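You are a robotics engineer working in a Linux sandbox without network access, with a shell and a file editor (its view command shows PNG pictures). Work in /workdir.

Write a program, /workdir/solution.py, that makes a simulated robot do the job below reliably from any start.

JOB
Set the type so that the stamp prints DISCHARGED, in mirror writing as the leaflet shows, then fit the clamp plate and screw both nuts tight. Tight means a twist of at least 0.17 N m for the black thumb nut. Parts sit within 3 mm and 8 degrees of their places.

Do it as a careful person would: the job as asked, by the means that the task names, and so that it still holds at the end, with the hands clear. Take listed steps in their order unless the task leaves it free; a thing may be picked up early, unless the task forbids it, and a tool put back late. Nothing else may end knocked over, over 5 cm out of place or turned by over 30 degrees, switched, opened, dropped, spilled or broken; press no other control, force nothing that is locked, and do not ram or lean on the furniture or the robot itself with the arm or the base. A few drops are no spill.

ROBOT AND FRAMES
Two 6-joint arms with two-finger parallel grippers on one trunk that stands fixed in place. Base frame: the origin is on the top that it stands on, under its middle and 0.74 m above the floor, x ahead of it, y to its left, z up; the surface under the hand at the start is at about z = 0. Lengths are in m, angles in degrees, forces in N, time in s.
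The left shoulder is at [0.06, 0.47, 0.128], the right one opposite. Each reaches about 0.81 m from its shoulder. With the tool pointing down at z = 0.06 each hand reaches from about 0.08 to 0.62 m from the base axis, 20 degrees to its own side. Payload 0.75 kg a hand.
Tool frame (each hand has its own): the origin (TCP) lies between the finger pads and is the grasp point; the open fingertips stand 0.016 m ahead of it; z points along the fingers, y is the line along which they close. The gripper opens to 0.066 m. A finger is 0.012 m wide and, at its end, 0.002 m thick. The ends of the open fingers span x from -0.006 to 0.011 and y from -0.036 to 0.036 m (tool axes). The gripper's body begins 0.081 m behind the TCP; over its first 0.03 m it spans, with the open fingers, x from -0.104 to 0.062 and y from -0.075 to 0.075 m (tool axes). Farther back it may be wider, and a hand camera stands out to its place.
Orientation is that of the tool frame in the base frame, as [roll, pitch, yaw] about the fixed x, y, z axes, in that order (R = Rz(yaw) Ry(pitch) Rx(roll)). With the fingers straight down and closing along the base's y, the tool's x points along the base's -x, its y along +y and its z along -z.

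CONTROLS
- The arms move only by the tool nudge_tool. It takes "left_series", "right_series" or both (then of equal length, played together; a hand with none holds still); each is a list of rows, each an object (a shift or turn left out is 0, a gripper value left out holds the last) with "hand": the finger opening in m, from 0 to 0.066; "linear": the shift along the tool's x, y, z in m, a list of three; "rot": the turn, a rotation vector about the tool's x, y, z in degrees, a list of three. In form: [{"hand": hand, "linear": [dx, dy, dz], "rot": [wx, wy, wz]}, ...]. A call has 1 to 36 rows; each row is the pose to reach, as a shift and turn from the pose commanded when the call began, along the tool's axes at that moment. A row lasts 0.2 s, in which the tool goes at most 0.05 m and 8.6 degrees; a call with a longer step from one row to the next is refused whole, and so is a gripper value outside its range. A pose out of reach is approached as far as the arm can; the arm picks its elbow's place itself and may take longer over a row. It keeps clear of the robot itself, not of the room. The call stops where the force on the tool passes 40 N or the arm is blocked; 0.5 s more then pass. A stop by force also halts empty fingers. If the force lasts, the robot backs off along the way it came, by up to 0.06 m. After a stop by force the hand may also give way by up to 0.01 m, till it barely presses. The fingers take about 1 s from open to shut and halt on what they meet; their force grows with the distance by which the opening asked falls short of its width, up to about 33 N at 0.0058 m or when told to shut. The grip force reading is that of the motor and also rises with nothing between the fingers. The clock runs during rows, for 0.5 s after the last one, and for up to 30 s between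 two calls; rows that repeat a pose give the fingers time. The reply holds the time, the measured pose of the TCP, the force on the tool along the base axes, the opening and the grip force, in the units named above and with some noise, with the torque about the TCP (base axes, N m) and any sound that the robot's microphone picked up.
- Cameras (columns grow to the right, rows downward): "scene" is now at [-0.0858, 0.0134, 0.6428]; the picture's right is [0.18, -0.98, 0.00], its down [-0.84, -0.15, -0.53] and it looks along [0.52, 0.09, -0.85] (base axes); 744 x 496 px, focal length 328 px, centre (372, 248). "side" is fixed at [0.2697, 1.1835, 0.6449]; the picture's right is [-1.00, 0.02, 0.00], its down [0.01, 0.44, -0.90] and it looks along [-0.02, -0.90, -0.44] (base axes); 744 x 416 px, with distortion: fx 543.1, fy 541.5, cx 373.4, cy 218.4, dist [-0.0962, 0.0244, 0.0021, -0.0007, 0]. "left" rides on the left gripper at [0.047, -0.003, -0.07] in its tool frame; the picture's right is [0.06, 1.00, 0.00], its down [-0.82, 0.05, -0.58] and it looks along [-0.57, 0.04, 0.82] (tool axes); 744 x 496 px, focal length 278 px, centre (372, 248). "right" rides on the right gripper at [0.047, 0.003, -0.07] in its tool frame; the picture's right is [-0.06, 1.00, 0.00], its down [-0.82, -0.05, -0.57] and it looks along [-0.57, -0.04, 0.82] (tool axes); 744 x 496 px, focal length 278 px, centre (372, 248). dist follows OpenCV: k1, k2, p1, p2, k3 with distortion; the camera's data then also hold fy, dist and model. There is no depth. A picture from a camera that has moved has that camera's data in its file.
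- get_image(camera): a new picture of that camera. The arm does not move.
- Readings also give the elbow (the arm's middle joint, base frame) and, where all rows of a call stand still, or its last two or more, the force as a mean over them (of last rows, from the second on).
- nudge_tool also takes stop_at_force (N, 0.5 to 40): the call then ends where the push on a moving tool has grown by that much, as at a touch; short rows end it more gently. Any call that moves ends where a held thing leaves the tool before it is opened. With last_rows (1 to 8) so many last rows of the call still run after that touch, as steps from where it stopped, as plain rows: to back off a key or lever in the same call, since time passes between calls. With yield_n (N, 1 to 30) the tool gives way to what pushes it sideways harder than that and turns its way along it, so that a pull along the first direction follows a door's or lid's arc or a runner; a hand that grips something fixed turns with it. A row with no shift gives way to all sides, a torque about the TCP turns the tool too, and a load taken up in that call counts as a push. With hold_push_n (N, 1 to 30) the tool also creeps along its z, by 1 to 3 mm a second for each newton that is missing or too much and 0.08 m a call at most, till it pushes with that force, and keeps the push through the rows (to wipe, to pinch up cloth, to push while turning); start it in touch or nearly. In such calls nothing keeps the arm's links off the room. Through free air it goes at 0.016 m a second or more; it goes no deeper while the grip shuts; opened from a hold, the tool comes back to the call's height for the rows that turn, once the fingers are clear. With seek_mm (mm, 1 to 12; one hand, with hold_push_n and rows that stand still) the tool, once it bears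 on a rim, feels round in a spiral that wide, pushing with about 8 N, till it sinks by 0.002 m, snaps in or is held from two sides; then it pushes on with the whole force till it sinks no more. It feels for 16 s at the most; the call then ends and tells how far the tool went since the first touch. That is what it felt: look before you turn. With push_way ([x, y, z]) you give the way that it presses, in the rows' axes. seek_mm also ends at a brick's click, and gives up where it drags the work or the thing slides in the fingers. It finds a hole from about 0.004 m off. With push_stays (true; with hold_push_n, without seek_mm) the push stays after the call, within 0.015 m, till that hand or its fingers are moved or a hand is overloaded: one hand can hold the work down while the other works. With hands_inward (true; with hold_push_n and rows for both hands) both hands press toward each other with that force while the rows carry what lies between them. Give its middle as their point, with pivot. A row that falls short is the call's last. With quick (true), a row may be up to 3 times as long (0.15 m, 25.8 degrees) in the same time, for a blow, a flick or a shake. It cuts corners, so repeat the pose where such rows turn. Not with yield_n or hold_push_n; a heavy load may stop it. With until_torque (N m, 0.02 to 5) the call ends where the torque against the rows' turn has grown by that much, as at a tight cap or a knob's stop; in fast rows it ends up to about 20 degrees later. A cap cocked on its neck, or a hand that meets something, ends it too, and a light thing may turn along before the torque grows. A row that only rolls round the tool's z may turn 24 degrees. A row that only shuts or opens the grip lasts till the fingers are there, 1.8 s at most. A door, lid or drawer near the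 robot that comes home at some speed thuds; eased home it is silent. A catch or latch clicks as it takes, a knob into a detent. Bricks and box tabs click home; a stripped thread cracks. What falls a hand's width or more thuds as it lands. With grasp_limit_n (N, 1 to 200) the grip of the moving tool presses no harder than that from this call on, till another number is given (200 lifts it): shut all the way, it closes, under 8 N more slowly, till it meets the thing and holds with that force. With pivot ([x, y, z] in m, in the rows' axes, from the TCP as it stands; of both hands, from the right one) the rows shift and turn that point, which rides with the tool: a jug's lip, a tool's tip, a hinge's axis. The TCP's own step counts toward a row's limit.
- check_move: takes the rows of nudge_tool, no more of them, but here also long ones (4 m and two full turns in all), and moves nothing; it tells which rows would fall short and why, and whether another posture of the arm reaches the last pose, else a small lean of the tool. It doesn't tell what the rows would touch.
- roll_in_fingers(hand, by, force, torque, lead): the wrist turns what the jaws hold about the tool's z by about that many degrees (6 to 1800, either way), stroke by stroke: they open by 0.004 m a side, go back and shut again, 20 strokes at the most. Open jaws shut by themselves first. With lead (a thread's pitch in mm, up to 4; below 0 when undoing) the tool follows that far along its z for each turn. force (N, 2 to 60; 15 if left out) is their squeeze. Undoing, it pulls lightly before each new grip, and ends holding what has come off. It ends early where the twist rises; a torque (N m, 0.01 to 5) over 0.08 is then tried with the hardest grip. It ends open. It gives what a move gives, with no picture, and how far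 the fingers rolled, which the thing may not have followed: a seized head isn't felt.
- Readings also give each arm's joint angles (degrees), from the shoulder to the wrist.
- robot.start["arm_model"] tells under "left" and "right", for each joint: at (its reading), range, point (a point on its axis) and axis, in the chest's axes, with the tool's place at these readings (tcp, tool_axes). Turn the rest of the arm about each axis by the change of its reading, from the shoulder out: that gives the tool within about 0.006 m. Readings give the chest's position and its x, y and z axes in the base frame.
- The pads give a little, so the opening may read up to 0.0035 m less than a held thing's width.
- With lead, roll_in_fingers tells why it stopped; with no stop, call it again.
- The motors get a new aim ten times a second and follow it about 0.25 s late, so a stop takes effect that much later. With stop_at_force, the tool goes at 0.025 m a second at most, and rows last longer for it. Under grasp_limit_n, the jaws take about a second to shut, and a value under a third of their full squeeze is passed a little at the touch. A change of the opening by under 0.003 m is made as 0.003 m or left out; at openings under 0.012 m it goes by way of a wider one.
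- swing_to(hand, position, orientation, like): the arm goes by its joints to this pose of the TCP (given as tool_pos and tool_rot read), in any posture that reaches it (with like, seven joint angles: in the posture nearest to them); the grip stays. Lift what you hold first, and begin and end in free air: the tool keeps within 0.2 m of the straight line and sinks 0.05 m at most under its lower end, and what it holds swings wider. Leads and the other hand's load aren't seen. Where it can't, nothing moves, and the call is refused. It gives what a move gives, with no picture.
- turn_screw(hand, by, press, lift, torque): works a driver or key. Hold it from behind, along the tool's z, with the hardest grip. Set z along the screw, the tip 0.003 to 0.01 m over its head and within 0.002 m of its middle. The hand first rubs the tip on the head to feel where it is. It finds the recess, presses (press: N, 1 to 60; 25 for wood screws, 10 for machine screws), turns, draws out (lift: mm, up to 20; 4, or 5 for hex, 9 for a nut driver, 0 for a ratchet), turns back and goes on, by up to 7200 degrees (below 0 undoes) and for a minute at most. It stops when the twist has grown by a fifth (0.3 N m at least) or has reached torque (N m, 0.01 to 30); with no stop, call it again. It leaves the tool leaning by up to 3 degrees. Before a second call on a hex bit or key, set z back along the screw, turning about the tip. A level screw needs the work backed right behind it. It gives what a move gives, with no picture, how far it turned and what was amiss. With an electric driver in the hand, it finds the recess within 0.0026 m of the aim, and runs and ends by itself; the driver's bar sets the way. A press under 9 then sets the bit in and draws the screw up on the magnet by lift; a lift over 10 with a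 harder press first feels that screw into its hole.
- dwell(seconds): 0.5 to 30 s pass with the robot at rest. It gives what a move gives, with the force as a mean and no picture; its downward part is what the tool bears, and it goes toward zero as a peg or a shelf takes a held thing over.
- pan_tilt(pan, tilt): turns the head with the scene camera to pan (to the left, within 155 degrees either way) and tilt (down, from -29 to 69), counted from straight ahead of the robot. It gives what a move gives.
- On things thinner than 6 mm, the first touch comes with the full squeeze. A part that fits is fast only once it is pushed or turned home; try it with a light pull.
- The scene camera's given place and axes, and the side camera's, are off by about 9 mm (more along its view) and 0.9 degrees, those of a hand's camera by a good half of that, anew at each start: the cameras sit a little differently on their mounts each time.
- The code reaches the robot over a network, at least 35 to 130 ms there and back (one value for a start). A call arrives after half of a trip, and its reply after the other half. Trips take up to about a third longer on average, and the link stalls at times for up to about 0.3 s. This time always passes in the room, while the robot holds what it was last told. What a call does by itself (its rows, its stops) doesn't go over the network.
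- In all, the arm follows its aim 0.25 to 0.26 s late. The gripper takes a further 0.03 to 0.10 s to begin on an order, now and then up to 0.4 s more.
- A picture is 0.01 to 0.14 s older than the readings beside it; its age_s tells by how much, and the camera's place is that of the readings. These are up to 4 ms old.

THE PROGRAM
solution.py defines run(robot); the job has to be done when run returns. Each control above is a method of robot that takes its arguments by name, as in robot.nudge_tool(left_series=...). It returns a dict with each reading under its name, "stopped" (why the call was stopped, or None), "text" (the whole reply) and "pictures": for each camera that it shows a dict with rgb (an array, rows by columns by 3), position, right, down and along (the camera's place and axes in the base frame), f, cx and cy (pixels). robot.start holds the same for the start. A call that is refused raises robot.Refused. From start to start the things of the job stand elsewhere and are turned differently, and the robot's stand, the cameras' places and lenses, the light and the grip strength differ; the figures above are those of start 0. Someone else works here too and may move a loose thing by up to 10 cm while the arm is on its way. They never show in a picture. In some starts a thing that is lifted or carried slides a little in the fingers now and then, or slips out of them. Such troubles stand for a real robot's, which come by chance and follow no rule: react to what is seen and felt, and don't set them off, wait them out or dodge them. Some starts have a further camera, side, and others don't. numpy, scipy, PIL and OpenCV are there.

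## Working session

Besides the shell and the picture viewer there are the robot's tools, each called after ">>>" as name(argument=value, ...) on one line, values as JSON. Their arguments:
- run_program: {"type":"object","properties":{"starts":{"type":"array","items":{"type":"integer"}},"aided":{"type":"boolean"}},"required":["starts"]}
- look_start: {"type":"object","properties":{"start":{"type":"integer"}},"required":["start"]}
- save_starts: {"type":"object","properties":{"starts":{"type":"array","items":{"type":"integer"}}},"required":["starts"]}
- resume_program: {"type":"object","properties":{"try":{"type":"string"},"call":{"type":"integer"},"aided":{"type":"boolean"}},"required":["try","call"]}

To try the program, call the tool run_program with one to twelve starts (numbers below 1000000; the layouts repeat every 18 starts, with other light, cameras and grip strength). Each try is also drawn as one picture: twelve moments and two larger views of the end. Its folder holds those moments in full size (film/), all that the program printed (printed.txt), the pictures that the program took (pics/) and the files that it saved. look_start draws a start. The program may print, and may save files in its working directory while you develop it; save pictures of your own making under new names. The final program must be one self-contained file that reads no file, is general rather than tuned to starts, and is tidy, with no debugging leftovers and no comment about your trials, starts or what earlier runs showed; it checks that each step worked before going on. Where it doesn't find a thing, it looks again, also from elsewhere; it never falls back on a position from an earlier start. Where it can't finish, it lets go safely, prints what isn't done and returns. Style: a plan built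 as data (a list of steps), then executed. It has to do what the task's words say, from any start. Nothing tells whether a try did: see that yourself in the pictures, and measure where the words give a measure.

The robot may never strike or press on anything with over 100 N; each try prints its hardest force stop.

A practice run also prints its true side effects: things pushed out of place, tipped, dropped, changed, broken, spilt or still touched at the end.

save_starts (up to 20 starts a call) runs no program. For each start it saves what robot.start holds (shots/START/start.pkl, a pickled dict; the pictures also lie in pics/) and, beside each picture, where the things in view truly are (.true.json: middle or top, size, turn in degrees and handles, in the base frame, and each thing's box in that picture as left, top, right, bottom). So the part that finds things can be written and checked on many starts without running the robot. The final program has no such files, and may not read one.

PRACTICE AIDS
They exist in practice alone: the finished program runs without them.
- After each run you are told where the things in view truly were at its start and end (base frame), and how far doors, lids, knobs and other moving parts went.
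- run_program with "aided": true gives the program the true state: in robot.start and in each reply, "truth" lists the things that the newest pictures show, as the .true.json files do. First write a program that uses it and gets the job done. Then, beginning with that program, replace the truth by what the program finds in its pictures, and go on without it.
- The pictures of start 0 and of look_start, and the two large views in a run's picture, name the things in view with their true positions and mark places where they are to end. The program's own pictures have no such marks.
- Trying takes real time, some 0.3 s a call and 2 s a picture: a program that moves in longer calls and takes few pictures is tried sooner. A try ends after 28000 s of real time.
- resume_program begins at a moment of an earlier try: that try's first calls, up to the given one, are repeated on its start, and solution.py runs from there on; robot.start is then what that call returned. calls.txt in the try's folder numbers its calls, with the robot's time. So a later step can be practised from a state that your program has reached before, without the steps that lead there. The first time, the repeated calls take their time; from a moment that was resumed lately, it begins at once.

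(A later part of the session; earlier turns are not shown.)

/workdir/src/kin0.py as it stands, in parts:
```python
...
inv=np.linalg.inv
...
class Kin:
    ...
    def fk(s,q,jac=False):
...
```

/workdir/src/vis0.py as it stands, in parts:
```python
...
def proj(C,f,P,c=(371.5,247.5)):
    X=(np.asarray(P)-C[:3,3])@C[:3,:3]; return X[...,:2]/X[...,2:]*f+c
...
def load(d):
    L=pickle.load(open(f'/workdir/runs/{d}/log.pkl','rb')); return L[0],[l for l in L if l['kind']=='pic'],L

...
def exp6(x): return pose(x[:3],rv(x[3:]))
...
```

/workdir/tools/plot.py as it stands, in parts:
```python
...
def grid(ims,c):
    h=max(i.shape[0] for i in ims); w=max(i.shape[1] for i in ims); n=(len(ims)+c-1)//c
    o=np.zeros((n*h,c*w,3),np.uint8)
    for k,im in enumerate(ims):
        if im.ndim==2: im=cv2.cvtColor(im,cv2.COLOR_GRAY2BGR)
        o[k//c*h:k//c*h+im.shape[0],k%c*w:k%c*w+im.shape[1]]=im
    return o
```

View /workdir/v/a.png

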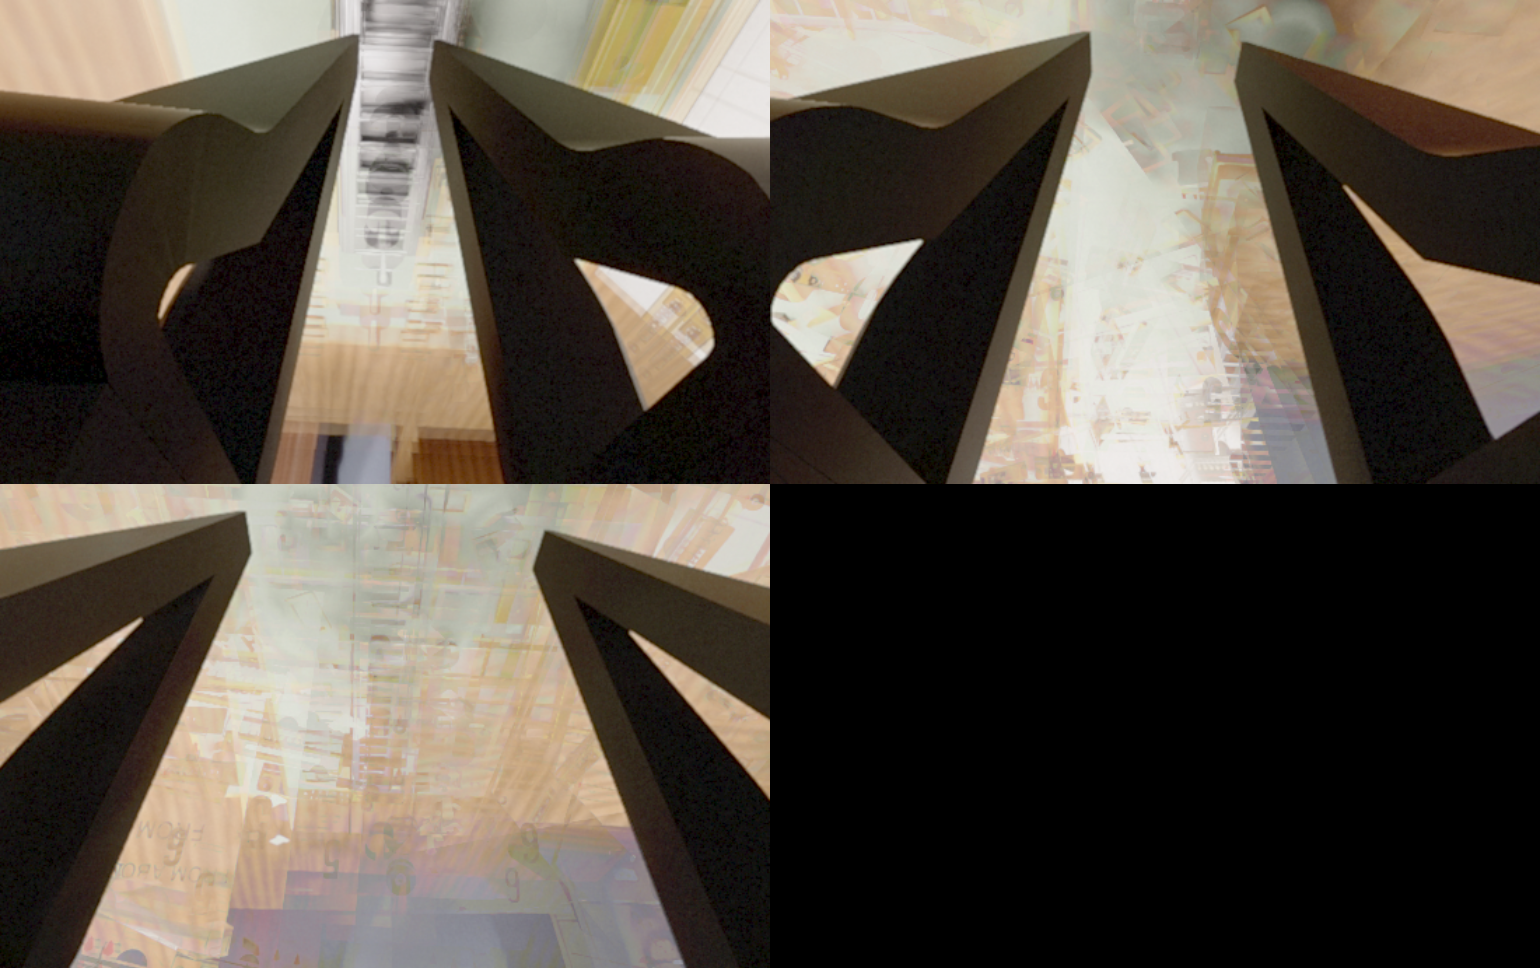

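```bash
cd /workdir; cat > /tmp/fing2.py <<'E'
import sys; sys.path[:0]=['tools','src']
from vis0 import *
from scipy.optimize import least_squares
np.set_printoptions(precision=2,suppress=True,linewidth=190)
data=pickle.load(open('/tmp/fing.pkl','rb'))
def segs(p):
    p=p*1e-3
    return [((p[0],p[1],.010),(p[2],p[3],-.012),12),((.0075,p[4],p[5]),(-.0005,p[6],p[7]),6),((p[8],p[9],.010),(p[10],p[11],-.045),20)]
def model(p,w):
    Pn=[];Tn=[]
    for s in(1,-1):
        for u,v,k in segs(p):
            u=np.array(u);v=np.array(v);t=np.linspace(0,1,k)[:,None]; Q=u+(v-u)*t; Q[:,1]+=w/2; Pn.append(Q*[1,s,1]); Tn.append(np.tile((v-u)*[1,s,1],(k,1)))
    return np.vstack(Pn),np.vstack(Tn)
p=np.array([9.5,2.5,12.5,16,0,12.7,0,12.7,-2,0,-10.5,0]); p0=p.copy()
ms=np.array([D['m'] for D in data])
def meas(D,m,p,R):
    X=D['X0']@exp6(m); out=[]
    for w,pic in D['obs']:
        P,T=model(p,w); uv=proj(X,pic.f,P); t=proj(X,pic.f,P+T*.01)-uv; t/=np.linalg.norm(t,axis=1)[:,None]; n=np.c_[t[:,1],-t[:,0]]
        n*=np.repeat([-1,1],len(P)//2)[:,None]*np.tile([-1]*12+[1]*26,2)[:,None]*-1
        g=cv2.GaussianBlur(np.minimum(pic.rgb.astype(np.float32).mean(2),170),(0,0),.6)
        st=np.arange(-R,R+.01,.25); Xs=(uv[:,None]+st[None,:,None]*n[:,None]).astype(np.float32)
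        v=cv2.remap(g,Xs,None,cv2.INTER_CUBIC); d=v[:,4:]-v[:,:-4]
        if meas.sign is None: meas.sign=np.sign(np.median((v[:,-1]-v[:,0]).reshape(2,-1),1))
        d=abs(d); k=d.argmax(1); ww=np.maximum(d-.6*d.max(1,keepdims=True),0)*(abs(np.arange(d.shape[1])-k[:,None])<8)
        pos=(ww*st[2:-2]).sum(1)/(ww.sum(1)+1e-9); ok=(uv[:,1]<490)&(d.max(1)>12)
        out.append((w,uv+pos[:,None]*n,n,ok))
    return out
meas.sign=None
for R in (14,10,6,4,3,3):
    M=[meas(D,m,p,R) for D,m in zip(data,ms)]
    def res(x):
        r=[(x[:12]-p0)/5]
        for D,m,o in zip(data,x[12:].reshape(-1,6)*1e-3,M):
            X=D['X0']@exp6(m); r.append(np.linalg.cholesky(inv(D['Cm'])).T@(m-D['m']))
            for w,uv,n,ok in o:
                e=((proj(X,277.8,model(x[:12],w)[0])-uv)*n).sum(1)*ok; r.append(e/np.sqrt(1+(e/(R/5))**2)/.8)
        return np.concatenate(r)
    s=least_squares(res,np.r_[p,ms.ravel()*1e3],max_nfev=15); p=s.x[:12]; ms=s.x[12:].reshape(-1,6)*1e-3
    print(R,p,np.std(s.fun))
for D,m in zip(data,ms): print(D['d'],D['hand'],(m-D['m'])*([1e3]*3+[57.3]*3),m*([1e3]*3+[57.3]*3),(D['X0'][:3,3]*1e3))
ims=[]
for k in (0,3):
  for w,pic in data[k]['obs']:
    im=cv2.resize(pic.rgb[...,::-1],None,fx=2,fy=2)
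    for q in proj(data[k]['X0']@exp6(ms[k]),277.8,model(p,w)[0]): cv2.circle(im,(int(q[0]*2+1),int(q[1]*2+1)),2,(255,0,255),-1)
    ims.append(im[280:700,400:1100])
from plot import grid
cv2.imwrite('v/a.png',grid(ims,2)); pickle.dump((p,ms),open('/tmp/fing2.pkl','wb'))
E
OMP_NUM_THREADS=1 python /tmp/fing2.py
```

```text
14 [  9.65   5.01  14.31  14.19  -0.06  16.43   0.    16.07  -2.82   0.27 -21.1    5.01] 0.5688790137090195
10 [  9.66   3.97  14.04  13.78  -0.03  15.28  -0.06  15.26  -3.09   0.49 -23.17   6.09] 0.4067735400189313
6 [  9.64   4.02  14.06  13.73  -0.03  15.27  -0.06  15.23  -3.1    0.49 -23.16   6.09] 0.3446702232084906
4 [  9.64   4.01  14.06  13.75  -0.02  15.27  -0.06  15.22  -3.11   0.49 -23.14   6.08] 0.31715161982305745
3 [  9.64   4.01  14.05  13.77  -0.02  15.27  -0.06  15.21  -3.11   0.49 -23.13   6.07] 0.306655011813767
3 [  9.64   4.01  14.05  13.78  -0.02  15.29  -0.06  15.22  -3.11   0.49 -23.13   6.07] 0.3064144206322251
007_start0 left [ 0.55  1.29 -1.21  0.03 -0.25  0.43] [ -0.23  -0.58 -12.22  -0.09  -0.34   0.04] [ 48.03  -2.25 -69.52]
007_start0 right [ 0.5   0.02 -0.25 -0.02 -0.3   0.39] [-0.47  0.64  1.83  0.19 -0.47  0.34] [ 46.62   2.64 -68.8 ]
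007_start4 left [-0.45 -0.6   1.51  0.03  0.19 -0.15] [-3.2   5.46  6.05 -0.22 -0.31 -0.31] [ 48.05  -2.04 -69.23]
007_start4 right [ 0.52 -0.19 -0.19 -0.02 -0.36  0.48] [ 2.65 -3.95  0.49  0.12 -0.37  0.2 ] [ 46.42   2.78 -68.82]
006_start10 left [ 0.32  0.44 -0.03  0.03 -0.11  0.24] [-1.91  2.46 -1.18 -0.27 -0.19 -0.09] [ 47.84  -2.56 -69.16]
006_start10 right [ 0.26  0.56 -0.55  0.01 -0.17  0.18] [-1.57  0.68  3.54 -0.07 -0.28  0.28] [ 46.73   2.96 -68.61]
007_start11 left [-0.65 -0.02 -0.07 -0.    0.4  -0.52] [-1.36  3.43 -5.76 -0.35  0.21 -0.9 ] [ 47.55  -2.4  -69.14]
007_start11 right [-0.06 -0.31 -0.31 -0.04 -0.41  0.65] [-3.77  2.   -0.35 -0.64 -0.66  0.37] [ 46.3    3.15 -68.89]
```

View /workdir/v/a.png

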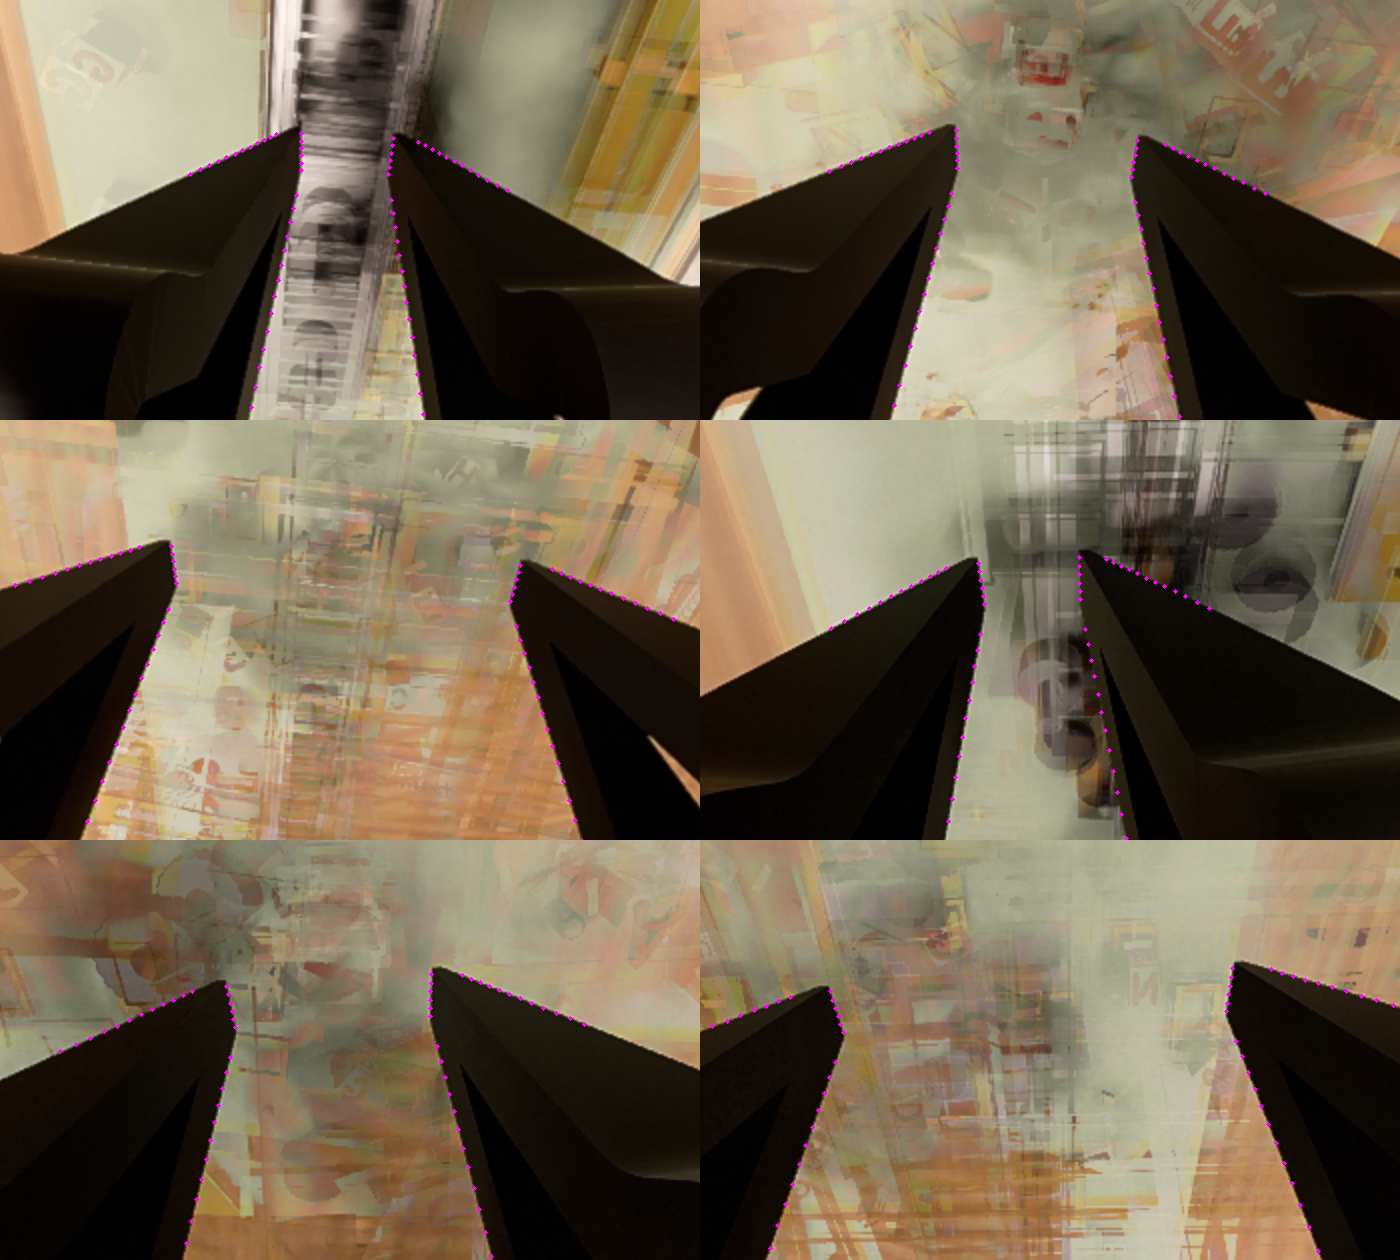

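```bash
cd /workdir
cat > /tmp/t.py <<'E'
import sys; sys.path[:0]=['tools','src']
from vis0 import *
np.set_printoptions(precision=3,suppress=True,linewidth=190)
st=pickle.load(open('shots/0/start.pkl','rb'))
print(st.keys())
for h in ('left','right'):
    for k,v in st['arm_model'][h].items(): print(h,k,v)
print({k:v for k,v in st['pictures']['left'].items() if k!='rgb'})
E=[]
for d in ('006_start10','007_start0','007_start4','007_start11'):
    h,L,A=load(d); K={a:Kin(h['start'],a) for a in('left','right')}; e=[]
    for l in A:
        if l['kind']=='move':
            T=K[l['h']].fk(l['q']); r=np.hypot(*(T[:2,3]-K[l['h']].pt[0][:2]))
            c,w=np.radians([0,2.3*r-.1,.55,0,0,0]),np.radians([.3,.1+1.4*r,.5,.18,.2,.38])
            dq=l['q']-l['q0']; x=np.degrees(l['q']-(l['qc']+c-np.sign(dq)*w)); x[abs(dq)<.01]=np.nan
            e.append(np.r_[x,x*np.sign(dq),np.degrees(l['q']-l['qj'])])
    print(d,np.nanmedian(e,0)[:12],1.48*np.nanmedian(abs(np.array(e)),0)[6:])
E
python /tmp/t.py; head -c 1500 runs/007_start0/calls.txt
```

```text
dict_keys(['stopped', 'text', 't', 'left_tool_pos', 'left_tool_rot', 'left_wrist_force', 'left_moment', 'left_gripper_width', 'left_gripper_force', 'left_joint angles', 'left_elbow', 'right_tool_pos', 'right_tool_rot', 'right_wrist_force', 'right_moment', 'right_gripper_width', 'right_gripper_force', 'right_joint angles', 'right_elbow', 'chest position', 'chest axes', 'head pan, tilt', 'pictures', 'arm_model'])
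left at [52.45, 21.97, 0.0, 53.02, 0.04, 106.45, 52.13]
left range [[-175.0, 175.0], [-104.0, 70.0], [0.0, 0.0], [2.0, 178.0], [-175.0, 175.0], [-105.0, 126.0], [-175.0, 175.0]]
left point [[0.06, 0.47, -0.048], [0.06, 0.47, 0.0], [0.06, 0.47, 0.0], [0.1621, 0.3372, 0.256], [0.2798, 0.1841, 0.3078], [0.3386, 0.1075, 0.3337], [0.337, 0.1095, 0.229]]
left axis [[0.0, 0.0, -1.0], [0.7929, 0.6094, 0.0], [0.0, 0.0, 0.0], [0.7929, 0.6094, 0.0], [-0.5886, 0.7658, -0.259], [0.793, 0.6093, -0.0006], [0.0158, -0.0196, 0.9997]]
left slides [False, False, False, False, False, False, False]
left tcp [0.3356, 0.1114, 0.134]
left tool_axes [[-0.9999, 0.0049, 0.0151], [0.0052, 0.9998, 0.0195], [-0.015, 0.0196, -0.9997]]
right at [50.73, 10.9, 0.0, 69.21, 0.08, 101.18, 50.26]
right range [[-175.0, 175.0], [-104.0, 70.0], [0.0, 0.0], [2.0, 178.0], [-175.0, 175.0], [-105.0, 126.0], [-175.0, 175.0]]
right point [[0.06, -0.47, -0.048], [0.06, -0.47, 0.0], [0.06, -0.47, 0.0], [0.1329, -0.3808, 0.2834], [0.2576, -0.2283, 0.3177], [0.32, -0.152, 0.3349], [0.3184, -0.1538, 0.2302]]
right axis [[0.0, 0.0, 1.0], [-0.7741, 0.633, 0.0], [0.0, 0.0, 0.0], [-0.7741, 0.633, 0.0], [0.6236, 0.7626, 0.1718], [-0.7743, 0.6328, 0.0013], [-0.0153, -0.0166, -0.9997]]
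right slides [False, False, False, False, False, False, False]
right tcp [0.317, -0.1554, 0.1352]
right tool_axes [[-0.9999, -0.0075, 0.0146], [-0.0077, 0.9998, -0.0165], [-0.0145, -0.0166, -0.9998]]
{'position': array([0.289, 0.108, 0.332]), 'right': array([-0.057,  0.998,  0.021]), 'down': array([0.826, 0.035, 0.563]), 'along': array([ 0.561,  0.05 , -0.826]), 'f': 277.8, 'cx': 372.0, 'cy': 248.0, 'age_s': 0.042}
006_start10 [ 0.051  0.051  0.042  0.089 -0.067 -0.038  0.037 -0.    -0.075  0.09   0.02   0.02 ] [0.173 0.23  0.328 0.264 0.312 0.273 0.042 0.044 0.054 0.043 0.056 0.068]
007_start0 [ 0.043  0.141 -0.068  0.017  0.011  0.085 -0.036  0.041 -0.071 -0.13   0.049 -0.053] [0.137 0.263 0.318 0.192 0.173 0.205 0.046 0.048 0.052 0.055 0.053 0.043]
007_start4 [ 0.107  0.169 -0.037  0.118  0.024  0.122  0.033 -0.053 -0.063 -0.065 -0.034 -0.009] [0.218 0.302 0.366 0.471 0.333 0.296 0.041 0.058 0.06  0.054 0.072 0.061]
007_start11 [ 0.05   0.072 -0.049  0.092 -0.032 -0.06  -0.05   0.016  0.028  0.057  0.055 -0.055] [0.21  0.187 0.172 0.136 0.208 0.274 0.041 0.035 0.054 0.042 0.067 0.058]
1 0.9 s swing_to
2 1.8 s swing_to
3 4.3 s nudge_tool
4 6.5 s nudge_tool
5 6.5 s get_image
6 9.5 s nudge_tool
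7 9.6 s get_image
8 11.1 s nudge_tool
9 11.2 s get_image
10 12.2 s nudge_tool
11 12.2 s get_image
12 15.2 s nudge_tool
13 15.2 s get_image
14 16.6 s nudge_tool
15 16.6 s get_image
16 18.0 s nudge_tool
17 18.1 s get_image
18 21.0 s nudge_tool
19 21.1 s get_image
20 28.9 s nudge_tool
21 29.9 s nudge_tool
22 29.9 s get_image
23 36.4 s nudge_tool
24 36.4 s get_image
25 37.6 s nudge_tool
26 37.6 s get_image
27 40.6 s nudge_tool
28 40.7 s get_image
29 46.4 s nudge_tool
30 46.4 s get_image
31 47.2 s nudge_tool
32 47.2 s get_image
33 48.4 s nudge_tool
34 48.4 s get_image
35 49.4 s nudge_tool
36 49.4 s get_image
37 50.6 s nudge_tool
38 50.6 s get_image
39 51.4 s nudge_tool
40 51.5 s get_image
41 53.2 s nudge_tool
42 53.3 s get_image
43 56.3 s nudge_tool
44 56.3 s get_image
45 58.1 s nudge_tool
46 58.1 s get_image
47 61.5 s nudge_tool
48 61.5 s get_image
49 62.5 s nudge_tool
50 62.6 s get_image
51 63.7 s nudge_tool
52 67.5 s nudge_tool
53 67.5 s get_image
54 68.5 s nudge_tool
55 68.5 s get_image
56 69.7 s nudge_tool
57 72.7 s nudge_tool
58 72.7 s get_image
59 73.7 s nudge_tool
60 73.7 s get_image
61 74.9 s nudge_tool
62 76.9 s nudge_tool
63 76.9 s get_image
64 77.9 s nudge_tool
65 77.9 s get_image
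66 79.1 s nudge_tool
67 80.9 s nudge_tool
68 80.9 s get_image
69 81.9 s nudge_tool
70 81.9 s get_image
71 82.9 s nudge_tool
72 85.9 s nudge_tool
73 85.9 s get_image
74 88.9 s nudge_too
```

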